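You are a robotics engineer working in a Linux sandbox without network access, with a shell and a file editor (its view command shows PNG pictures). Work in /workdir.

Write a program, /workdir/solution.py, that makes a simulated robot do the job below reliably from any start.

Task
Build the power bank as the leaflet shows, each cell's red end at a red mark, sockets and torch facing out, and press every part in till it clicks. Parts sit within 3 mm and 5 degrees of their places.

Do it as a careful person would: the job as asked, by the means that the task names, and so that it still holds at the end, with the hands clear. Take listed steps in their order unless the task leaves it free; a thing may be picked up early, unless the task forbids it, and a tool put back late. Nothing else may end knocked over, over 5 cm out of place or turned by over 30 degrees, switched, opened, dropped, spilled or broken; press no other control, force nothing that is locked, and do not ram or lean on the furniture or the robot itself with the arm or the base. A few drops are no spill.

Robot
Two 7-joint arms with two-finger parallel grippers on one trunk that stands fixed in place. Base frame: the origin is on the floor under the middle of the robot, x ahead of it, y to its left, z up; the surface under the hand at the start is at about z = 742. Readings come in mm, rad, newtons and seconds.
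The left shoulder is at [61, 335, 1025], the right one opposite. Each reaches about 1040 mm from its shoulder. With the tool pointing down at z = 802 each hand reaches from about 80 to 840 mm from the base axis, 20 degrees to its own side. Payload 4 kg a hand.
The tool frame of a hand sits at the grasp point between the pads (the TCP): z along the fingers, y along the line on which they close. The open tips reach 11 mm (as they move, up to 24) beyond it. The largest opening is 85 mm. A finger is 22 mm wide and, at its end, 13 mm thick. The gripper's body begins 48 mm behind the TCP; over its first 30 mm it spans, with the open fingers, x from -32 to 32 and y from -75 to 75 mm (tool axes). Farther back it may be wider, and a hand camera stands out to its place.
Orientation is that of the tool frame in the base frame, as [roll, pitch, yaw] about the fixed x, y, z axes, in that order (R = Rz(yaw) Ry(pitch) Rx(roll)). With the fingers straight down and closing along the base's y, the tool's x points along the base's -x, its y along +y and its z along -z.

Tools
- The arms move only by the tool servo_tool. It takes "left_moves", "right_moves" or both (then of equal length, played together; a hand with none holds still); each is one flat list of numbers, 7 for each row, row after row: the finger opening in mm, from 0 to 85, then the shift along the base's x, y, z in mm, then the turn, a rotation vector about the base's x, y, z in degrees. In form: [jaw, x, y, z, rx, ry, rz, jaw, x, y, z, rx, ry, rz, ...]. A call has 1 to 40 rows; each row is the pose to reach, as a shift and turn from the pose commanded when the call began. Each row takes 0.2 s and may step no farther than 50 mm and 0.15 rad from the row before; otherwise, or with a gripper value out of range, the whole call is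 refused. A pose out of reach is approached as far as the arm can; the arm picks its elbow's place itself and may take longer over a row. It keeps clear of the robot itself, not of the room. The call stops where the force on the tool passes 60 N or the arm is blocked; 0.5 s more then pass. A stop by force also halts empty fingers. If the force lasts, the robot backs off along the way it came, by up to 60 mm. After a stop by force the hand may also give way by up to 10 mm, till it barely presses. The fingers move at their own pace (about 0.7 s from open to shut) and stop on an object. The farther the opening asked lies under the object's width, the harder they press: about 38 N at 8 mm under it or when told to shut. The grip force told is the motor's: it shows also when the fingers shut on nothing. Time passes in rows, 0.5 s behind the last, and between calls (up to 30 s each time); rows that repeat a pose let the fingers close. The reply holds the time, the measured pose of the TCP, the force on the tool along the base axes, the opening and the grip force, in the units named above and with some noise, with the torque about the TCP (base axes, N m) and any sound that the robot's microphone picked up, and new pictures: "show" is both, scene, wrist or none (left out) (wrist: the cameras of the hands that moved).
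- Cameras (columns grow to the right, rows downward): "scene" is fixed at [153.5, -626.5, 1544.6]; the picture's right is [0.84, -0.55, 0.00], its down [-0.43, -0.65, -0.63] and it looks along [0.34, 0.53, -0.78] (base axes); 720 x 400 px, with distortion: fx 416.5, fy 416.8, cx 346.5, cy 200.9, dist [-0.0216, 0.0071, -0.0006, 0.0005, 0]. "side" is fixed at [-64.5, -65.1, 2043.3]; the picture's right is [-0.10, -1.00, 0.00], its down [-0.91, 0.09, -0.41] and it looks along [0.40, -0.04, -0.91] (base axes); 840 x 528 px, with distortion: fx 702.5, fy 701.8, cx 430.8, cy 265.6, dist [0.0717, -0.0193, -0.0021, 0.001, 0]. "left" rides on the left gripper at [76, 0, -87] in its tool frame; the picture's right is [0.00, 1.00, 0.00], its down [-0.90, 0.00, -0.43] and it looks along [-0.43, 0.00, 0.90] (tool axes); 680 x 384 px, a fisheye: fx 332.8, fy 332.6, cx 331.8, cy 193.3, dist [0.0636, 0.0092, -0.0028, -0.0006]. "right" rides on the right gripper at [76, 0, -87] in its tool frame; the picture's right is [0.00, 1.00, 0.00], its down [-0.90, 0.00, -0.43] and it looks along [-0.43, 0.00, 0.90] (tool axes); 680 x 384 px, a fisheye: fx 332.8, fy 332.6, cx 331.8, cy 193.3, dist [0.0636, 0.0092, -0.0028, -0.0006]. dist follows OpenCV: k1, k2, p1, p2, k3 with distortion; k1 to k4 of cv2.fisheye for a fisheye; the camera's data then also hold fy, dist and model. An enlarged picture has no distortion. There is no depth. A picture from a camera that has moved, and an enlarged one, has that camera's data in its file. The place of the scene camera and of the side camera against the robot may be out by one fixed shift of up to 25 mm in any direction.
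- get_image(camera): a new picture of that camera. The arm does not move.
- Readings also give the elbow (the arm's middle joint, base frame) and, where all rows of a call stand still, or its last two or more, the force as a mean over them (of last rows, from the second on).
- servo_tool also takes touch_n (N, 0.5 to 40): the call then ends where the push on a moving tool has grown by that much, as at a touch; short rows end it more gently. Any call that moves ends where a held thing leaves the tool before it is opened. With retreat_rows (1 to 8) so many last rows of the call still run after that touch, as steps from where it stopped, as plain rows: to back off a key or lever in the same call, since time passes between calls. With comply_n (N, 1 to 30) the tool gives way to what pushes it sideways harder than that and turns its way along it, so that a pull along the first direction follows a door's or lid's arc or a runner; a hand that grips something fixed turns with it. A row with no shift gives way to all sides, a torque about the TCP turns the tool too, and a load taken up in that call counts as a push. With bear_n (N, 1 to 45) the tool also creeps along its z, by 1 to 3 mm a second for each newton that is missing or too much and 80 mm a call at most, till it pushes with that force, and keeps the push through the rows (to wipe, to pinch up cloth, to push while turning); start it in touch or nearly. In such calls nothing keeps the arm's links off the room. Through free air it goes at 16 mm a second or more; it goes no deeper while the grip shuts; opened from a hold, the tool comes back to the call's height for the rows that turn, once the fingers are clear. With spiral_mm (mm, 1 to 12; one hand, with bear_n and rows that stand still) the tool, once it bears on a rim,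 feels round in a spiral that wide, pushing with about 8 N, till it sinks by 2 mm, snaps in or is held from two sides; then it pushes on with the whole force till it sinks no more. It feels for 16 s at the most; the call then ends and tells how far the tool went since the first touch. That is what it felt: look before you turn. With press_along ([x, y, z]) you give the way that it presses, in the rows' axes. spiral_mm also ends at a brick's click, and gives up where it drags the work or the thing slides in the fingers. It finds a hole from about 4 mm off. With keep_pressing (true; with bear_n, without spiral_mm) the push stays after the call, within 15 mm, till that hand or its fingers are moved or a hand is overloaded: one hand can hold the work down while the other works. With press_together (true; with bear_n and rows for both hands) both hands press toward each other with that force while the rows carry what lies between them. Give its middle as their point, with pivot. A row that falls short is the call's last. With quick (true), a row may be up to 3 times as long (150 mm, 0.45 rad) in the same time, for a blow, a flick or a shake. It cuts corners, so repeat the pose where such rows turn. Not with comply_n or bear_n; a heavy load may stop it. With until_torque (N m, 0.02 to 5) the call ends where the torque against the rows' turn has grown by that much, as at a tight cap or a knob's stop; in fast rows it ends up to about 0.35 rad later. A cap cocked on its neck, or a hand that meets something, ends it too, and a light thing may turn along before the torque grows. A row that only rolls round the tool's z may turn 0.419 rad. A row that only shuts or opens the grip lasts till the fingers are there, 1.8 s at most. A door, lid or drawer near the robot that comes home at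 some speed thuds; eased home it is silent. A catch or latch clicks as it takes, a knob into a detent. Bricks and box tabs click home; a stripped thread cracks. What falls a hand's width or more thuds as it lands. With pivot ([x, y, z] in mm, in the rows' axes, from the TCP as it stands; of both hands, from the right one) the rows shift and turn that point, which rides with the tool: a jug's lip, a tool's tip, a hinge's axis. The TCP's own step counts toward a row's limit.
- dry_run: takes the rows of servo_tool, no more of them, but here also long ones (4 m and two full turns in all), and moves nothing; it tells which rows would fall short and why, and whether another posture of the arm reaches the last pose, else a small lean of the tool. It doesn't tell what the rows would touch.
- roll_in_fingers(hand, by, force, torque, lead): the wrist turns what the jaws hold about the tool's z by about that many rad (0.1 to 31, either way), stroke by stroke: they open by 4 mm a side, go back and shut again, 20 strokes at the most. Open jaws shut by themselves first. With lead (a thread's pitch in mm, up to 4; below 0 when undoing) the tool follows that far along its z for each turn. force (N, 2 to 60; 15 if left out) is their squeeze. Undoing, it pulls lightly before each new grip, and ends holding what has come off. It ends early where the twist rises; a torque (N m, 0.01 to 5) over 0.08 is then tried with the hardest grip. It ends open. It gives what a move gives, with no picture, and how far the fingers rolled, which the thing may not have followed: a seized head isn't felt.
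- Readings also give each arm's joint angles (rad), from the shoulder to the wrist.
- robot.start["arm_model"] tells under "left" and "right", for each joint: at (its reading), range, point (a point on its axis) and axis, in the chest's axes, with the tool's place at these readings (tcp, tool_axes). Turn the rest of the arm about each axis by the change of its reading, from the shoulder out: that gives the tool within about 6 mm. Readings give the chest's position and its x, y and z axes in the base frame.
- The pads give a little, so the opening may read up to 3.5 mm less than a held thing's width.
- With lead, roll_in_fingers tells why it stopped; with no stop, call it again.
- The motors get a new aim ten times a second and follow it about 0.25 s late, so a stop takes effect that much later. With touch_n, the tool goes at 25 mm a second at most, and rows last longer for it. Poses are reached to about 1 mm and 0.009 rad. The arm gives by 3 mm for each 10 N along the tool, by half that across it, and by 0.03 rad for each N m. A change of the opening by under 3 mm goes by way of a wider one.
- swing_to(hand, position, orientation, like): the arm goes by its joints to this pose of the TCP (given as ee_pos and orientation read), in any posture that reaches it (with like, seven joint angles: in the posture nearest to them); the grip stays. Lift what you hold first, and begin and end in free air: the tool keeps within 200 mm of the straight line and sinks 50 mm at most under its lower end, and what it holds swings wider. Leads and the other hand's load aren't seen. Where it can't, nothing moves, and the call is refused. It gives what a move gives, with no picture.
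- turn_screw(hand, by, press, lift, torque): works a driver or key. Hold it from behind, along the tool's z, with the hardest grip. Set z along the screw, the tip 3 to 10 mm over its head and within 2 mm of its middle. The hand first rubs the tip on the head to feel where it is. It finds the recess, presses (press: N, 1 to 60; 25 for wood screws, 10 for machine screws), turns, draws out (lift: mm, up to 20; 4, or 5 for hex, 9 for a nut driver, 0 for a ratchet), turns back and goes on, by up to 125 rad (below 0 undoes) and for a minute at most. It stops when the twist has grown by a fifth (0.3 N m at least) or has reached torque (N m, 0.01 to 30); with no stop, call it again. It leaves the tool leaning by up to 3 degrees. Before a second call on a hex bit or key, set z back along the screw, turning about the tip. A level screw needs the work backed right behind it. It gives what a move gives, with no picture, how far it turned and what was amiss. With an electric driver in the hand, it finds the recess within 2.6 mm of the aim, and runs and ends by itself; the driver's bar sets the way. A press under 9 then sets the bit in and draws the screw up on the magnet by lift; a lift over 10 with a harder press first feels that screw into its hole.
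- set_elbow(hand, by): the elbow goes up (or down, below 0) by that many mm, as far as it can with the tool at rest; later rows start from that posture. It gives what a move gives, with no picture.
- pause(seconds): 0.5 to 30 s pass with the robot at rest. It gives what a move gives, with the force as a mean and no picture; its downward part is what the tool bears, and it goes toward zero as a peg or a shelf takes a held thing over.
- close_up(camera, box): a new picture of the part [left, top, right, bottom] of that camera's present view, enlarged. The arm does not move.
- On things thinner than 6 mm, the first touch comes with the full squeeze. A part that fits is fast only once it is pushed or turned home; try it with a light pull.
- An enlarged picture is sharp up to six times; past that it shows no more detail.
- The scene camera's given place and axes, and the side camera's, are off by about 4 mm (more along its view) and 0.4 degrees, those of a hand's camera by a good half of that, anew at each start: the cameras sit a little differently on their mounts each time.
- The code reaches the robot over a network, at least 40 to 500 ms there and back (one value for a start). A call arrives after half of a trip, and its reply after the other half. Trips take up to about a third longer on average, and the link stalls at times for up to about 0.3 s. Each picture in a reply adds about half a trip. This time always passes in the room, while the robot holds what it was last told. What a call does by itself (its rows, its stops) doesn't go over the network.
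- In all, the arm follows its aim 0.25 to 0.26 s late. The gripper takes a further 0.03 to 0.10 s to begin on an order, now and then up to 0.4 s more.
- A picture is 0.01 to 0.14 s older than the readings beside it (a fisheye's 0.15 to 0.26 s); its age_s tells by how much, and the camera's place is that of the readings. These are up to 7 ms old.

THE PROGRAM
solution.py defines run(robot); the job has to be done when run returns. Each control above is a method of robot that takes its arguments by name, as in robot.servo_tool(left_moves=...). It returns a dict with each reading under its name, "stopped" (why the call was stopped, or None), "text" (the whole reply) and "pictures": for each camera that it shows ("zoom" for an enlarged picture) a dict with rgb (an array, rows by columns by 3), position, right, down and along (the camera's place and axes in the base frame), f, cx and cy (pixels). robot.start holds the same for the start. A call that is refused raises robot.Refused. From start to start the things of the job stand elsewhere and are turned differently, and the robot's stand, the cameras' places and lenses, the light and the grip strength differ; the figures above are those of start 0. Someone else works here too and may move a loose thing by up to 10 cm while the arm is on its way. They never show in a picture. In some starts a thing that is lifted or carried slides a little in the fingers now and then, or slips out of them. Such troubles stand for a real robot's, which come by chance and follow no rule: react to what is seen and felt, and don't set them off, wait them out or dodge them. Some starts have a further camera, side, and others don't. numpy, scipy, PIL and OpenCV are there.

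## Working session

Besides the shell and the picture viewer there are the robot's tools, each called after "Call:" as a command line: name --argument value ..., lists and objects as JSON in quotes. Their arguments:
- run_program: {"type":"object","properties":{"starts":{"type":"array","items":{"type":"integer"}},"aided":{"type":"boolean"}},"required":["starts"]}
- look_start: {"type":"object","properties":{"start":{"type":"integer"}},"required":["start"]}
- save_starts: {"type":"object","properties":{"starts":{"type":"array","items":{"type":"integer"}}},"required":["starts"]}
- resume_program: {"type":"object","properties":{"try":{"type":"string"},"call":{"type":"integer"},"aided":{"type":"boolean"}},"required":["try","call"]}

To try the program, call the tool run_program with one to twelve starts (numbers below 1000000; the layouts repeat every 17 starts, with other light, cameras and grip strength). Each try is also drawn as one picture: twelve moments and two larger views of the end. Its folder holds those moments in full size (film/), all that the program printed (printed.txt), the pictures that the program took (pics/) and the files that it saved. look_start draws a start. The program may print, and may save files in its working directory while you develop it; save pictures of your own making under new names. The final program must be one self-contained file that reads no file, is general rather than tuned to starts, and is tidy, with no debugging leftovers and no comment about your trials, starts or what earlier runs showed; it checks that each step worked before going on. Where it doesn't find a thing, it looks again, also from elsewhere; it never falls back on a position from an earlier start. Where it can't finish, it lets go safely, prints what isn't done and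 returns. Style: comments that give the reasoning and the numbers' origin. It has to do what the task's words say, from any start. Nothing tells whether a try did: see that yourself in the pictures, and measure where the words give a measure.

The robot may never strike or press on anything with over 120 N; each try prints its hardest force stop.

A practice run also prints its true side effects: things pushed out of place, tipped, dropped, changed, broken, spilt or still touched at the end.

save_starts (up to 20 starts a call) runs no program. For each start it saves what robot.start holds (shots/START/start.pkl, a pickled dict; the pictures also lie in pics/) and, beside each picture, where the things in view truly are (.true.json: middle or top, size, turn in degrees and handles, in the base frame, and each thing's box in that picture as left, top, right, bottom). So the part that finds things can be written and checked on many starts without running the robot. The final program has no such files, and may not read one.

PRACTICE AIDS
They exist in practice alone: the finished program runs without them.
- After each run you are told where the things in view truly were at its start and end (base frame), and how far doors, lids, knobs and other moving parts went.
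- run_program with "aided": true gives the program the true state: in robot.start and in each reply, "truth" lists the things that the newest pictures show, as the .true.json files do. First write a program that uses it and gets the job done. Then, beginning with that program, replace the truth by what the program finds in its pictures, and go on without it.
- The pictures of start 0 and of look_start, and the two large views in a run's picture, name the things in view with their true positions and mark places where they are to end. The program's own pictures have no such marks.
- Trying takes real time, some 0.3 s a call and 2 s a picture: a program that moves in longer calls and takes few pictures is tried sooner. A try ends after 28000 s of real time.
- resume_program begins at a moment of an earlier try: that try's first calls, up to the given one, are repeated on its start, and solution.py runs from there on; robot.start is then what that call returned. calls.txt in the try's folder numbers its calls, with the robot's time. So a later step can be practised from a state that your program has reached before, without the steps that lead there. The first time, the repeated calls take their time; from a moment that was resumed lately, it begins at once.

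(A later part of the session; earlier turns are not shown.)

```bash
cd /workdir && ls src dev && wc -l src/* && cat dev/build.sh && cat src/00* src/10_geo* src/20_shapes*
```

```text
dev:
ba.py
build.sh
cellfit.py
cellfit2.py
collect.py
colours.py
data.py
depth.py
dims.py
drops.py
eval2.py
evalfit.py
exp2.py
exp_slip.py
explib.py
geo.py
hooks.py
inhand.py
lib.py
main2.py
main3.py
main4.py
main5.py
main6.py
mont.py
old
presses.py
rec.py
show.py
slips.py
still.py
sub.py
tcal.py
tplan.py

src:
10_geo.py
20_shapes.py
30_picture.py
40_search.py
50_arm.py
60_table.py
70_grasps.py
80_job.py
   65 src/10_geo.py
  158 src/20_shapes.py
  211 src/30_picture.py
   73 src/40_search.py
  237 src/50_arm.py
  263 src/60_table.py
   75 src/70_grasps.py
  434 src/80_job.py
 1516 total
#!/bin/sh
cd /workdir; if [ "$1" = final ]; then cat src/*.py > solution.py; else cat src/*.py dev/hooks.py $1 > solution.py; fi; python3 -m py_compile solution.py && wc -l solution.py
import collections
import functools
import itertools

import cv2
import numpy as np
from scipy.spatial.transform import Rotation

# ---------------------------------------------------------------- poses
# Poses are 4 x 4 matrices; lengths are in mm and angles in degrees.


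def pose(shift=(0, 0, 0), turn=(0, 0, 0)):
    """A shift with a turn that is given as a rotation vector."""
    T = np.eye(4)
    T[:3, :3] = Rotation.from_rotvec(np.array(turn, float), degrees=True).as_matrix()
    T[:3, 3] = shift
    return T


def flat(x, y, z, yaw=0):
    return pose((x, y, z), (0, 0, yaw))


def turned(centre, turn):
    """A turn about a point."""
    return pose(centre, turn) @ pose(np.negative(centre))


def raised(T, height):
    return pose((0, 0, height)) @ T


def apply(T, points):
    return np.asarray(points, float) @ T[:3, :3].T + T[:3, 3]


def turn_of(T):
    return Rotation.from_matrix(T[:3, :3]).as_rotvec(degrees=True)


def yaw_of(T):
    return np.degrees(np.arctan2(T[1, 0], T[0, 0]))


def tilt_of(T):
    return np.degrees(np.arccos(min(T[2, 2], 1)))


def wrap(angle):
    return (angle + 180) % 360 - 180


def unit(v):
    return v / (np.linalg.norm(v, axis=-1, keepdims=True) + 1e-12)


def cheapest(options):
    """Of (cost, option) pairs, the option that costs least."""
    return min(options, key=lambda pair: pair[0])[1]


inverse = np.linalg.inv
norm = np.linalg.norm
DOWN = pose(turn=(0, 180, 0))  # the tool with its fingers straight down


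# ---------------------------------------------------------------- shapes
# A shape is a list of solids. Its frame has the origin in the middle of its
# underside and x toward the torch end of the finished power bank. The sizes
# were measured on close-ups of the parts.


def box(colour, x, y, z, rod=None):
    """One solid; a lone number n means -n..n. With rod = 0 or 2, it is the
    cylinder along that axis which fills the box."""
    low, high = np.array([(-v, v) if np.isscalar(v) else v for v in (x, y, z)], float).T
    return [(colour, low, high, rod)]


def decal(colour, x, y, z, layer=1):
    """A print on a level face; a higher layer lies on a lower one."""
    return box(colour, x, y, (z, z + 0.02 * layer))


def mirrored(solids, axis):
    flip = np.where(np.arange(3) == axis, -1, 1)
    return solids + [(c, np.minimum(lo * flip, hi * flip), np.maximum(lo * flip, hi * flip), rod)
                     for c, lo, hi, rod in solids]


def cell_tray(colour, floor):
    """Four bays, each with a white cross on a red mark at its +x end."""
    half = box(colour, 74, (22, 25.5), (0, floor + 9.7))
    for x in (-12.6, 58.5):
        half += decal('mark', (x - 9.1, x + 9.1), (3, 19.2), floor)
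        half += decal('white', (x - 4.5, x + 4.6), (9.7, 12.5), floor, 2)
        half += decal('white', (x - 1.3, x + 1.45), (6.15, 16.05), floor, 2)
        half += decal('any', (x - 51.5, x - 42), (9.5, 12.5), floor)
    walls = (box(colour, (70.5, 74), 25.5, (0, floor + 9.5))
             + box(colour, (68, 70.6), 22, (floor, floor + 15))
             + box('any', (67.4, 68), 17, (floor + 2, floor + 13.5)))
    return (box(colour, 74, 25.5, (0, floor)) + mirrored(half, 1) + mirrored(walls, 0)
            + box(colour, 2.2, 21, (floor, floor + 15)) + box('any', 2.7, 17, (floor + 2, floor + 13.5))
            + box(colour, 68, 1.3, (floor, floor + 5)))


SHAPES = {
    'bottom shell': cell_tray('blue', 2),
    'grey deck': cell_tray('grey', 12),
    'cell': (box('green', (-31.8, 20.45), 9.15, (0, 18.3), rod=0)
             + box('red', (20.45, 31.8), 9.15, (0, 18.3), rod=0)
             + box('none', (-31.85, -31.8), 6.9, (2.25, 16.05), rod=0)),  # a cap that mirrors the room
    'white deck': (box('white', 73.5, 25.4, (0, 14))
                   + decal('green', 36.7, 16.8, 14)
                   + decal('dark', (-23.5, -8), 7.8, 14, 2) + decal('dark', (5.9, 29.6), 6.8, 14, 2)
                   + decal('dark', (-67.1, -50.3), 14.3, 14) + decal('yellow', (52.2, 67.1), 11.3, 14)
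                   + mirrored(mirrored(box('white', (64, 71), (19.5, 22.8), (14, 18)), 0), 1)),
    'board': (box('green', 38, 18, (0, 1.9))
              + box('dark', (-23.8, -8.2), 7.7, (1.9, 11)) + box('dark', (6.1, 29.9), 6.9, (1.9, 5))
              + box('dark', (-35.2, -29.1), (4, 13.1), (1.9, 2.8))
              + box('dark', (-35.2, -28.1), (-12, -4.9), (1.9, 2.8))),
    'socket block': (box('black', 8.9, 14.9, (0, 11))
                     + mirrored(decal('metal', (-8.9, 1.1), (1, 13.8), 11), 1)
                     + box('any', (-9.1, -8.9), 14, (1.5, 10.9))),
    'torch': (box('yellow', 7.95, 11.9, (0, 12)) + decal('plain', (5.1, 7.2), 11.1, 12)
              + box('any', (7.95, 8.8), 10.5, (1, 11))),
    'display': (box('metal', 15.9, 10.4, (0, 10)) + decal('dark', 15, (-5.6, 9.5), 10)
                + decal('cyan', 15, (-9.5, -5.6), 10) + decal('any', 9.3, (-4.4, 8.2), 10, 2)),
    'top shell': (mirrored(box('blue', 73.9, (23, 25.5), (0, 16)) + box('blue', 73.9, (11.5, 25.5), (14, 16)), 1)
                  + box('blue', (-73.9, 1), 25.5, (14, 16)) + box('blue', (35, 73.9), 25.5, (14, 16))
                  + box('metal', (-33.2, -26.8), 3.2, (16, 20), rod=2)),
    'button': box('orange', 7.25, 7.25, (0, 8), rod=2),
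}


def bounds(solids):
    return np.min([s[1] for s in solids], 0), np.max([s[2] for s in solids], 0)


def corners(solids):
    return np.array(list(itertools.product(*zip(*bounds(solids)))))


def cast(bodies, eye, points):
    """Follows the rays from the eye through the points. A body is (solids,
    pose). Gives how far each ray gets and the colour that it meets."""
    rays = unit(points - eye)
    depth = np.full(len(rays), np.inf)
    colours = np.full(len(rays), 'none', dtype='U8')
    for solids, T in bodies:
        start, way = apply(inverse(T), eye), rays @ T[:3, :3] + 1e-9
        for colour, low, high, rod in solids:
            a, b = (low - start) / way, (high - start) / way
            near, far = np.minimum(a, b).max(1), np.maximum(a, b).min(1)
            if rod is not None:
                across = [i for i in range(3) if i != rod]
                o, d = (start - (low + high) / 2)[across], way[:, across]
                dd, od = (d * d).sum(1), d @ o
                gap = od ** 2 - dd * (o @ o - (high[1] - low[1]) ** 2 / 4)
                root = np.sqrt(np.maximum(gap, 0))
                near = np.maximum(near, (-od - root) / dd)
                far = np.where(gap > 0, np.minimum(far, (-od + root) / dd), -1)
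            hit = (near <= far) & (near > 0) & (near < depth)
            depth[hit], colours[hit] = near[hit], colour
    return depth, colours


def outline(solids, eye, pitch):
    """Points on every edge and silhouette line of the solids, seen from the
    eye (in their own frame), with the direction of the line at each."""
    points, ways = [], []

    def line(a, b):
        count = int(norm(b - a) / pitch + 0.5)
        t = (np.arange(count)[:, None] + 0.5) / max(count, 1)
        points.append(a + (b - a) * t)
        ways.append(np.tile(unit(b - a), (count, 1)))

    for _, low, high, rod in solids:
        if rod is None:
            ends = np.array(list(itertools.product(*zip(low, high))))
            for i, bit in itertools.product(range(8), (1, 2, 4)):
                if not i & bit and (i & 1 or high[2] - low[2] > 0.1):  # a decal has one outline
                    line(ends[i], ends[i | bit])
            continue
        middle, radius, axis = (low + high) / 2, (high[1] - low[1]) / 2, np.eye(3)[rod]
        half = axis * (high - low) / 2
        to_eye = (eye - middle) * (1 - axis)
        u, v = unit(to_eye), np.cross(axis, unit(to_eye))
        t = np.arange(0, 2 * np.pi, pitch / radius)[:, None]
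        graze = np.arccos(min(radius / norm(to_eye), 1))
        for side in (-1, 1):
            points.append(middle + side * half + radius * (u * np.cos(t) + v * np.sin(t)))
            ways.append(v * np.cos(t) - u * np.sin(t))
            rim = middle + radius * (u * np.cos(graze) + side * v * np.sin(graze))
            line(rim - half, rim + half)
    return np.vstack(points), np.vstack(ways)


def top_view(solids, pitch, rim=0):
    """A grid of points on a shape as seen from above, and their colours."""
    low, high = bounds(solids)
    x, y = np.meshgrid(*(np.arange(low[i] - rim + 0.1, high[i] + rim, pitch) for i in (0, 1)))
    far = 1e5
    depth, colours = cast([(solids, np.eye(4))], np.array([0, 0, far]), np.c_[x.flat, y.flat, np.zeros(x.size)])
    z = np.where(np.isfinite(depth), far - depth, high[2] / 2)
    return np.dstack([x, y, z.reshape(x.shape)]), colours.reshape(x.shape)


def fingertip(opening):
    """How far the tips reach beyond the TCP; measured by touching the table."""
    return np.interp(opening, (18, 30, 40, 51, 65, 75, 85), (24.1, 23.7, 22.4, 20.8, 17.6, 14.6, 10.9))


def gripper(opening):
    """Pads, finger links and body in the tool frame, a little oversize."""
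    y, z = opening / 2, fingertip(opening)
    return mirrored(box('hand', 11.5, (y, y + 8), (z - 38, z))
                    + box('hand', 14.5, (y + 1, y + 19), (z - 45, z - 14))
                    + box('hand', 20, (y, y + 27), (-60, z - 34))
                    + box('hand', 20, (0.6 * y, y + 38), (-70, -38))
                    + box('hand', 24, (0, 45), (-150, -52)), 1)cat: 'src/00*': No such file or directory
```

```bash
cd /workdir && cat src/30_picture* src/40_search*
```

```text
# ---------------------------------------------------------------- pictures
# Typical colours, under an exposure that gives the mat its listed colour. The
# later tones of a colour are those of side faces, which mirror the red mat.
PALETTE = {'mat': [(172, 76, 56)],
           'red': [(205, 55, 50), (205, 35, 25)],
           'orange': [(236, 113, 47), (255, 155, 68), (135, 52, 18)],
           'yellow': [(225, 180, 25), (165, 112, 25)],
           'green': [(80, 144, 88), (40, 110, 60)],
           'blue': [(56, 76, 132), (44, 31, 45)],
           'cyan': [(72, 162, 205)],
           'plain': [(120, 120, 118), (62, 44, 38)]}


def tint(rgb):
    """Two numbers for hue and saturation that do not depend on brightness."""
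    r, g, b = np.moveaxis(np.asarray(rgb, np.float32), -1, 0)
    return np.stack([r - g, g - b], -1) / (r + g + b + 20)[..., None]


class Picture:
    """A picture with its camera's place and the bodies that may hide things in it."""

    def __init__(self, data, place, hidden_by, gain):
        self.data, self.place, self.hidden_by = data, place, hidden_by
        self.rgb = cv2.GaussianBlur(data['rgb'].astype(np.float32), (0, 0), 0.8)
        some = self.rgb[::4, ::4]
        mat = some[norm(tint(some) - tint(PALETTE['mat'][0]), axis=-1) < 0.08]
        self.gain = sum(PALETTE['mat'][0]) / np.median(mat.sum(1)) if len(mat) > 1000 else gain

    def maps(self):
        """A 0..1 map for each colour."""
        tints = tint(self.rgb)
        maps = {name: sum((1 + ((tints - tint(tone)) ** 2).sum(-1) / 0.06 ** 2) ** -4 for tone in tones)
                for name, tones in PALETTE.items()}
        total = sum(maps.values()) + 1e-12
        maps = {name: near / total for name, near in maps.items()}
        # Colourless surfaces differ by brightness alone. Shadows blur the
        # limits, so the ranges overlap.
        level, plain = self.rgb.mean(-1) * float(self.gain) + 1, maps['plain']
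        above = {limit: 1 / (1 + (limit / level) ** 8) for limit in (35, 80, 115, 125, 165)}
        return dict(maps, white=plain * above[115], metal=plain * above[80], black=plain * (1 - above[80]),
                    dark=plain * (1 - above[125]), grey=plain * above[35] * (1 - above[165]),
                    mark=maps['red'] + maps['mat'], none=0.4 * maps['mat'])

    @property
    def eye(self):
        return self.place[:3, 3]

    def project(self, points):
        x, y, z = np.moveaxis(apply(inverse(self.place), points), -1, 0)
        d = self.data
        if d.get('model') == 'fisheye':
            off = np.hypot(x, y) + 1e-9
            angle = np.arctan2(off, z)
            scale = angle * np.polyval([*d['dist'][::-1], 1], angle ** 2) / off
        else:
            scale = 1 / np.maximum(z, 1e-6)
        return np.stack([d['cx'] + d['f'] * x * scale, d['cy'] + d.get('fy', d['f']) * y * scale], -1)

    def clear(self):
        """A map that is 0 where the hand or its load hides the view."""
        mask = np.ones(self.rgb.shape[:2], np.float32)
        steps = np.array(list(itertools.product((0, 0.5, 1), repeat=3)))
        for solids, T in self.hidden_by:
            for _, low, high, _ in solids:
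                points = apply(T, low + steps * (high - low))
                ahead = apply(inverse(self.place), points)[:, 2] > 10
                if ahead.sum() > 2:
                    hull = cv2.convexHull(np.clip(self.project(points[ahead]), -1e4, 1e4).astype(np.int32))
                    cv2.fillConvexPoly(mask, hull, 0)
        return mask

    def inside(self, pixels):
        return ((pixels > 1) & (pixels < np.array(self.rgb.shape[1::-1]) - 2)).all(-1)

    def read(self, layer, pixels):
        """Values of a colour map, or of an image, at a 2-D array of pixels."""
        image = self.maps[layer] if isinstance(layer, str) else layer
        return cv2.remap(image, pixels.astype(np.float32), None, cv2.INTER_LINEAR,
                         borderMode=cv2.BORDER_REPLICATE)

    def scene(self, solids, T, around):
        return [(solids, T), *around, *(body for body in self.hidden_by if body[0] is not solids)]

    def unhidden(self, scene, points):
        free = cast(scene, self.eye, points)[0] > norm(points - self.eye, axis=1) - 0.1
        return free & self.inside(self.project(points))

    def shows(self, solids, T, around=()):
        """Whether most of a shape at that pose would be in view."""
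        points, colours = top_view(solids, 4)
        points = apply(T, points[colours != 'none'])
        return self.unhidden([*self.hidden_by, *around], points).mean() > 0.7

    def likeness(self, solids, T, around=()):
        """0..1: how well the colours on top of a shape agree with the picture.
        Small patches count nearly as much as large ones: they tell the ends apart."""
        points, colours = top_view(solids, 1.5 if bounds(solids)[1][0] > 40 else 0.5)
        shares, weights = [0.03], [1e-6]
        for colour in set(colours.flat) - {'none', 'any'}:
            patch = points[cv2.erode((colours == colour).astype(np.uint8), np.ones((3, 3)), borderValue=0) > 0]
            some = apply(T, np.random.default_rng(0).permutation(patch)[:80])
            some = some[self.unhidden(self.scene(solids, T, around), some)]
            if len(some) >= 10:
                shares.append(0.03 + 0.97 * self.read(str(colour), self.project(some)[None]).mean())
                weights.append(len(patch) ** 0.25)
        return float(np.exp(np.average(np.log(shares), weights=weights)))

    def agreement(self, bodies, points):
        """0..1: how well the bodies explain the colours that are seen toward the points."""
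        colours, pixels = cast(bodies, self.eye, points)[1], self.project(points)
        return sum(self.read(str(colour), pixels[None, colours == colour]).sum()
                   for colour in set(colours) - {'any'}) / len(points)

    def visible(self, solids, T, around=()):
        """Points on those colour edges of a shape that this camera can see,
        the direction across each edge and the colours on its two sides."""
        points, ways = outline(solids, apply(inverse(T), self.eye), 2.5 if bounds(solids)[1][0] > 40 else 1.2)
        points = apply(T, points)
        across = unit(np.cross(ways @ T[:3, :3].T, points - self.eye))
        scene = self.scene(solids, T, around)
        keep = self.unhidden(scene, points)
        points, across = points[keep], across[keep]
        before, left, right, after = (cast(scene, self.eye, points + s * across)[1]
                                      for s in (-0.4, -0.03, 0.03, 0.4))
        keep = (before != after) & (before == left) & (after == right)
        keep &= ~np.isin(before, ('hand', 'any')) & ~np.isin(after, ('hand', 'any'))
        return points[keep], across[keep], before[keep], after[keep]

    def edges(self, solids, T, reach, around=()):
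        """Looks for a shape's colour edges up to reach mm from where they
        should be. Gives the edge points, the direction across each edge, how
        far that way the picture has it, and how clear it is (0: not found)."""
        points, across, before, after = self.visible(solids, T, around)
        if not len(points):
            return points, across, np.zeros(0), np.zeros(0)

        # The colour maps tell which step along the profile is the edge ...
        step = max(0.8 * np.median(norm(points - self.eye, axis=1)) / self.data['f'], 0.15)
        window, count = max(int(0.7 / step), 2), int(reach / step) + 1
        offsets = np.arange(-count - window - 2, count + window + 3) * step
        pixels = self.project(points[:, None] + offsets[:, None] * across[:, None])
        mid = np.arange(window + 2, len(offsets) - window - 2)

        def both_sides(profile):
            return (sum(profile[:, mid + way * k] for k in range(1, window + 1)) / window for way in (-1, 1))

        jump, own = np.zeros((2, len(points), len(mid)))
        for colour in set(before) | set(after):
            behind, ahead = both_sides(self.read(str(colour), pixels))
            jump += ((after == colour).astype(float) - (before == colour))[:, None] * (ahead - behind)
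            if colour != 'none':
                own += (before == colour)[:, None] * behind + (after == colour)[:, None] * ahead
        # The background may have the part's own colour; then any contrast counts, though less.
        rgb = self.read(self.rgb, pixels)
        behind, ahead = both_sides(rgb)
        contrast = np.minimum(norm(ahead - behind, axis=-1) / (norm(ahead + behind, axis=-1) + 40) / 0.12, 1)
        outer = ((before == 'none') | (after == 'none'))[:, None]
        jump = np.where(outer, np.maximum(jump / 1.1, 0.5 * own * contrast), jump / 1.5)
        best = np.argmax(jump * (1 - 0.3 * (offsets[mid] / reach) ** 2), 1)
        rows = np.arange(len(points))
        clear = np.clip((jump[rows, best] - 0.25) / 0.35, 0, 1) * self.inside(pixels).all(1)

        # ... and the picture's own gradient where exactly it lies.
        near = mid[best][:, None] + np.arange(-window - 1, window + 2)
        colours = rgb[rows[:, None], near]
        change = unit(colours[:, -2] - colours[:, 1])
        slope = np.maximum(((colours[:, 2:] - colours[:, :-2]) * change[:, None]).sum(-1), 0) ** 3 + 1e-9
        found = (slope * offsets[near[:, 1:-1]]).sum(1) / slope.sum(1)
        return points, across, found, clear


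def lever(points, across, T):
    """How far each edge moves for 1 mm and 1 degree along and about T's axes."""
    R = T[:3, :3]
    return np.hstack([across @ R, np.radians(np.cross(points - T[:3, 3], across) @ R)])


def solve(levers, found, clear, off_prior, spread, reach):
    """The step that best explains the edges and stays near the prior. Stray
    edges lose weight; a true one is trusted to about half a millimetre, as
    neighbours share their errors."""
    step = np.zeros(levers.shape[1])
    for width in np.geomspace(reach, max(reach / 6, 0.2), 8):
        weight = clear / (1 + ((found - levers @ step) / width) ** 2) ** 2 / 0.5 ** 2
        normal = levers.T @ (levers * weight[:, None]) + np.diag(1 / spread ** 2)
        step = np.linalg.solve(normal, levers.T @ (weight * found) - off_prior / spread ** 2)
    return step


def fit(solids, guess, pictures, spread, reaches=(5, 2.5, 1.2), around=()):
    """Moves a shape till its edges match the pictures. spread: how far it may
    be from the guess along and about its own axes; around: bodies that may
    hide it. Gives its pose and how well edges and colours match, 0..1."""
    T, spread = guess, np.array(spread, float)
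    for reach in reaches:
        seen = [picture.edges(solids, T, reach, around) for picture in pictures]
        points, across, found, clear = map(np.concatenate, zip(*seen))
        if len(points) < 12:
            return T, 0.0
        levers, off = lever(points, across, T), inverse(guess) @ T
        step = solve(levers, found, clear, np.r_[off[:3, 3], turn_of(off)], spread, reach)
        T = T @ pose(step[:3], step[3:])
    # Long edges would still match after a shift along them, so those that fix
    # the one and the other level direction count equally.
    good, weights = (clear > 0.3) & (abs(found - levers @ step) < 0.6), levers[:, np.argsort(abs(T[2, :3]))[:2]] ** 2
    return T, float(np.sqrt(np.prod(good @ weights / (weights.sum(0) + 1e-9)))) * pictures[0].likeness(solids, T, around)


# ---------------------------------------------------------------- search
GRID = 2.0  # mm; about two pixels of a hand camera at survey height


def template(solids):
    """(colour, weight, sample points) for each colour that a shape shows from
    above, and points just outside each of its four sides."""
    high = bounds(solids)[1]
    pitch = 1 if high[0] > 30 else 0.5
    points, colours = top_view(solids, pitch, rim=8)
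    groups = []
    for colour in np.unique(colours):
        inward = pitch * cv2.distanceTransform((colours == colour).astype(np.uint8), cv2.DIST_L2, 3)
        chosen = points[(inward > 4) & (inward < 7) if colour == 'none' else inward > 1.4]
        chosen = np.random.default_rng(0).permutation(chosen)
        if colour == 'none':
            sides = [chosen[sign * chosen[:, i] > high[i]][:12] for i in (0, 1) for sign in (-1, 1)]
        elif colour != 'any' and len(chosen) * pitch ** 2 > 30:  # smaller patches blur away
            groups.append((str(colour), len(chosen) ** 0.5, chosen[:40]))
    # The main colour comes first: the largest one that the bare table does not share.
    groups.sort(key=lambda group: (group[0] in ('white', 'metal'), -group[1]))
    total = sum(weight for _, weight, _ in groups)
    return [(colour, weight / total, points) for colour, weight, points in groups], sides


def seen_from_above(picture, colour, x, y, z):
    """A colour map laid on a level grid, and where on it the view is free."""
    pixels = picture.project(np.dstack([x, y, np.full_like(x, z)]))
    shown = picture.read(picture.clear, pixels) * picture.inside(pixels)
    return picture.read(colour, pixels) * shown, shown


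def candidates(solids, picture, level, area, least=0.5):
    """Where in the area (x0, y0, x1, y1) the picture looks like that shape
    lying on a surface at that level. Gives (score 0..1, pose), the best first."""
    groups, sides = template(solids)
    size = bounds(solids)[1][:2]
    rim = int((norm(size) + 12) / GRID)
    x, y = np.meshgrid(*(np.arange(area[i] - rim * GRID, area[i + 2] + rim * GRID, GRID) for i in (0, 1)))
    layers = []
    for colour, _, points in groups:
        layer, shown = seen_from_above(picture, colour, x, y, level + points[:, 2].mean())
        layers.append(layer + 0.2 * (1 - shown))

    # Whatever its turn, a shape needs its colours within its reach: a cheap first sieve.
    keep = np.zeros(x.shape, bool)
    keep[rim:-rim, rim:-rim] = True
    for (_, _, points), layer in zip(groups[:2], layers):
        span = 2 * int(np.percentile(norm(points[:, :2], axis=1), 25) / GRID) + 1
        keep &= cv2.dilate(cv2.blur(layer, (2, 2)), np.ones((span, span))) > 0.3
    spots = np.flatnonzero(keep)

    def mean(layer, points, yaw):
        steps = np.rint(apply(flat(0, 0, 0, yaw), points)[:, :2] / GRID).astype(int)
        return layer.ravel()[spots[:, None] + steps @ (1, x.shape[1])].mean(1)

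    best, best_yaw = np.zeros(len(spots)), np.zeros(len(spots))
    for yaw in range(0, 360, 4 if size[0] > 50 else 10):
        # A part ends where its shape does: its main colour goes on at no side.
        score = 1 - 0.6 * np.max([mean(layers[0], side, yaw) for side in sides], 0)
        for (_, weight, points), layer in zip(groups, layers):
            score *= (0.02 + mean(layer, points, yaw)) ** weight
        best_yaw[score > best] = yaw
        best = np.maximum(best, score)

    found, places = [], np.c_[x.ravel()[spots], y.ravel()[spots], 0 * best]
    while len(found) < 12 and len(best) and best.max() > least:
        i = best.argmax()
        found.append((float(best[i]), flat(*places[i, :2], level, best_yaw[i])))
        best[(abs(apply(inverse(found[-1][1]), places)[:, :2]) < 3 * least * size).all(1)] = 0
    return found
```

```bash
cd /workdir && cat src/50_arm*
```

```text
# ---------------------------------------------------------------- arms
UPPER_ARM, FOREARM, HAND = 421, 314, 310  # link lengths, as in robot.start['arm_model']
PARKING = {'left': 360, 'right': -450}  # y; a wall stands left of the table


class Trouble(Exception):
    """A step went wrong; it is taken up again from a fresh look."""


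class Failure(Exception):
    """The job cannot be finished."""


def backed(T, distance):
    """The tool pose drawn back along the fingers."""
    return T @ pose((0, 0, -distance))


class Arm:
    """One arm with its gripper and its hand camera."""

    def __init__(self, robot, side):
        self.robot, self.side, self.reply = robot, side, robot.start
        self.sign = 1 if side == 'right' else -1
        self.shoulder = np.add(robot.start['arm_model'][side]['point'][1], robot.start['chest position'])
        self.aim = self.tool  # the commanded pose, from which rows count
        self.jaw, self.width = 85, 0  # the opening asked for; that of the load
        self.load = None  # what the fingers hold: (kind, its pose in the tool frame)
        self.snaps = self.pops = 0  # how often a part was heard to click in, and to spring out
        self.lens, self.gain = robot.start['pictures'][side], 1.0
        axes = Rotation.from_matrix(np.transpose([self.lens[key] for key in ('right', 'down', 'along')]))
        self.mount = inverse(self.tool) @ pose(self.lens['position'], axes.as_rotvec(degrees=True))

    def read(self, name):
        return np.array(self.reply[f'{self.side}_{name}'])

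    @property
    def tool(self):
        return pose(self.read('ee_pos'), Rotation.from_euler('xyz', self.read('orientation')).as_rotvec(degrees=True))

    @property
    def joints(self):
        return np.degrees(self.read('joint angles'))

    def call(self, control, **arguments):
        try:
            self.reply = getattr(self.robot, control)(**arguments)
        except self.robot.Refused as refusal:
            raise Trouble(f'{control} was refused: {refusal}') from refusal
        heard = str(self.reply.get('heard'))
        self.snaps += heard.count('snap')
        self.pops += heard.count('pop')

    # The wrist's roll counts from the line from shoulder to wrist. Its joint
    # is in the middle at 180 degrees and ends near 5 and 355.

    def wrist(self, T):
        return apply(T, (0, 0, -HAND)) - self.shoulder

    def bearing(self, T):
        return np.degrees(np.arctan2(*self.wrist(T)[1::-1]))

    def unfold(self, T):
        """A tool pose as x, y, z, lean about x and y, and roll."""
        axis = np.cross((0, 0, -1), T[:3, 2])
        lean = unit(axis) * np.degrees(np.arcsin(norm(axis)))
        return np.r_[T[:3, 3], lean[:2], (yaw_of(pose(turn=-lean) @ T @ DOWN) - self.bearing(T)) % 360]

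    def fold(self, numbers):
        T = pose(numbers[:3], (*numbers[3:5], 0)) @ DOWN
        return T @ pose(turn=(0, 0, -self.bearing(T) - numbers[5]))

    def cramped(self, T):
        """By about how many mm the wrist is too near the shoulder: the elbow's
        range ends at 243 mm, and an upright upper arm is a singular posture."""
        wrist = self.wrist(T)
        span = norm(wrist)
        opposite = np.clip((UPPER_ARM ** 2 + span ** 2 - FOREARM ** 2) / (2 * UPPER_ARM * span), -1, 1)
        slope = np.degrees(np.arcsin(wrist[2] / span) + np.arccos(opposite))
        return max(0, 256 - span, 4 * (slope - 80))

    def strain(self, T):
        """0 for a pose that the arm takes with ease; it grows toward the limits."""
        stretched = max(0, norm(self.wrist(T)) - (UPPER_ARM + FOREARM - 20))
        rolled = max(0, abs(self.unfold(T)[5] - 180) - 145)
        other = PARKING['left' if self.side == 'right' else 'right']
        across = max(0, self.sign * (T[1, 3] - other) + 190)
        return self.cramped(T) + stretched + rolled ** 2 / 40 + across

    def plumb(self, T):
        """The pose with its fingers straight down."""
        return self.fold(self.unfold(T) * (1, 1, 1, 0, 0, 1))

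    def eased(self, T, centre):
        """The pose leaned about a point, just enough for the wrist to be comfortable."""
        outward = np.cross((0, 0, 1), unit(self.wrist(T) * (1, 1, 0)))
        poses = [turned(centre, outward * lean) @ T for lean in range(-18, 19, 3)]
        return min(poses, key=lambda P: self.strain(P) + 0.1 * norm(turn_of(P @ inverse(T))))

    def play(self, poses, **options):
        """Runs through the poses, one to a row. False if the robot stopped on the way."""
        for first in range(0, len(poses), 40):
            chunk = poses[first:first + 40]
            rows = [[self.jaw, *(T - self.aim)[:3, 3], *turn_of(T @ inverse(self.aim))] for T in chunk]
            self.call('servo_tool', **{f'{self.side}_moves': np.ravel(rows).tolist()}, **options)
            self.aim = self.tool if self.reply['stopped'] else chunk[-1]
            if self.load and self.read('opening') < self.width - 4:
                self.load = None
                raise Trouble('the part slipped out of the fingers')
            if self.reply['stopped']:
                return False
        return True

    def go(self, *goals, intrusion=lambda T: 0, too_low=lambda T: 0):
        """Moves through free air from goal to goal and comes to rest. Between them it
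        gives way to its own shoulder, to what stands at the back and to what is below."""
        here = self.unfold(self.aim)
        joint = self.sign * self.joints[6] + 180
        here[5] = joint + wrap(here[5] - joint)
        poses = []
        for goal in goals:
            there = self.unfold(goal)
            if abs(wrap(there[5] - here[5])) < 12:  # not a full turn for a small correction
                there[5] = here[5] + wrap(there[5] - here[5])
            allowed = {f: max(0, f(self.fold(here)), f(goal)) for f in (self.cramped, intrusion, too_low)}

            def between(t):
                numbers = here + (there - here) * t
                for f in (intrusion, self.cramped, self.cramped, self.cramped, too_low):
                    T = self.fold(numbers)
                    way = (-1, 0, 0) if f is intrusion else (0, 0, 1) if f is too_low else self.wrist(T) * (1, 1, 0)
                    numbers[:3] += unit(np.array(way)) * max(0, f(T) - allowed[f])
                return self.fold(numbers)

            # The robot allows 50 mm and 8.6 degrees a row. A load goes slowly, so that it
            # does not fly or roll far if it is lost. The speed swells and fades like a sine.
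            pace = 20 if self.load else 40
            shares = np.linspace(0, 1, int(abs(there - here).max() / 3) + 2)
            line = [between(t) for t in shares]
            rows = np.cumsum([0] + [max(norm((b - a)[:3, 3]) / pace, norm(turn_of(b @ inverse(a))) / 7.5)
                                    for a, b in zip(line, line[1:])])
            phases = np.linspace(0, np.pi, int(rows[-1] * np.pi / 2) + 3)[1:-1]
            poses += [between(t) for t in np.interp(rows[-1] * (1 - np.cos(phases)) / 2, rows, shares)] + [goal]
            here = there
        if not self.play(poses + poses[-1:] * 2):
            raise Trouble(f'the {self.side} arm was stopped on its way')
        if norm((self.tool - self.aim)[:3, 3]) > 10 or norm(turn_of(self.tool @ inverse(self.aim))) > 3:
            self.aim = self.tool
            raise Trouble(f'the {self.side} arm did not reach its goal')

    def feel(self, goal, force, pace):
        """Creeps to the goal by pace mm a row. True if the push grew by that force first."""
        shift, turn = (goal - self.aim)[:3, 3], turn_of(goal @ inverse(self.aim))
        count = int(max(norm(shift) / pace, norm(turn))) + 1
        start = pose(turn=turn_of(self.aim))
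        return not self.play([pose(self.aim[:3, 3] + shift * t, turn * t) @ start
                              for t in np.arange(1, count + 1) / count], touch_n=force)

    def settle(self, goal, within):
        """Every move ends about half a millimetre off, each time anew. So the
        move is repeated till the hand happens to be near enough."""
        for _ in range(12):
            miss = (self.tool - goal)[:3, 3]
            if norm(miss * (1, 1, 0.5)) < within:
                return
            self.aim = pose(0.3 * (self.tool - self.aim)[:3, 3]) @ self.aim
            self.play([raised(goal, 0.6), goal, goal])

    def grip(self, jaw):
        self.jaw = jaw
        self.play([self.aim] * 2)

    def tidy(self):
        """Brings the elbow back to the top, where the roll has its full range."""
        for _ in range(3):
            sideways = np.cross((0, 0, 1), unit(self.wrist(self.aim) * (1, 1, 0)))
            if abs((self.read('elbow') - self.shoulder) @ sideways) > 70:
                self.call('set_elbow', hand=self.side, by=100)

    def park(self):
        """Waits high at its own side of the table."""
        goal = flat(460, PARKING[self.side], 980, 90 * self.sign) @ DOWN
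        if norm((self.aim - goal)[:3, 3]) > 20:
            self.go(raised(self.aim, max(0, 880 - self.aim[2, 3])), goal)

    def wake(self):
        """Takes the elbow-up posture from which all later moves are planned."""
        if min(self.joints[[1, 5]]) < 0:
            goal = flat(520, -335 * self.sign, 1000, 90 * self.sign) @ DOWN
            like = np.radians([0, 25, 0, 85, 0, 70, -90])
            self.call('swing_to', hand=self.side, position=goal[:3, 3].tolist(), like=like.tolist(),
                      orientation=Rotation.from_matrix(goal[:3, :3]).as_euler('xyz').tolist())
            self.aim = self.tool
        self.park()
        self.tidy()

    def look(self, points=None, margin=8):
        """The whole view, or a close-up of the points with a margin in mm."""
        for _ in range(4):  # the arm creeps on for a moment after a move
            before = self.tool
            self.call('pause', seconds=0.5)
            if norm(apply(self.tool, (0, 0, 80)) - apply(before, (0, 0, 80))) < 0.2:
                break
        # The tool's reading and the mount give a steadier place than the picture tells.
        place = self.tool @ self.mount
        if points is None:
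            data = self.robot.get_image(camera=self.side)['pictures'][self.side]
        else:
            pixels, size = Picture(self.lens, place, [], 1).project(points), np.array(self.lens['rgb'].shape[1::-1])
            low, high = np.clip(pixels.min(0), 0, size), np.clip(pixels.max(0), 0, size)
            half = np.maximum((high - low) / 2 + margin * self.lens['f'] / norm(points.mean(0) - place[:3, 3]), 50)
            box = np.r_[np.maximum((low + high) / 2 - half, 0), np.minimum((low + high) / 2 + half, size)]
            data = self.robot.close_up(camera=self.side, box=box.astype(int).tolist())['pictures']['zoom']
        bodies = [(gripper(self.read('opening')), self.tool)]
        if self.load:
            bodies.append((SHAPES[self.load[0]], self.tool @ self.load[1]))
        picture = Picture(data, place, bodies, self.gain)
        self.gain = picture.gain
        return picture

    def calibrate(self, solids, T, views):
        """Fits the camera's mount to (tool pose, picture) views of one shape
        that lies level. Gives the shape's pose and the worst view's match."""
        first = self.mount
        spread = np.array([5, 5, 5, 0.3, 0.3, 0.3, 30, 30, 0.02, 0.05, 0.05, 10])
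        for reach in (7, 3, 1.5, 1.2):
            rows = []
            for tool, picture in views:
                picture.place = tool @ self.mount
                points, across, found, clear = picture.edges(solids, T, reach)
                rows.append((np.hstack([-lever(points, across, picture.place), lever(points, across, T)]), found, clear))
            off = inverse(first) @ self.mount
            step = solve(*map(np.concatenate, zip(*rows)), np.r_[off[:3, 3], turn_of(off), np.zeros(6)], spread, reach)
            self.mount, T = self.mount @ pose(step[:3], step[3:6]), T @ pose(step[6:9], step[9:])
        return T, min(np.mean((clear > 0.3) & (abs(found - levers @ step) < 1)) for levers, found, clear in rows)
```

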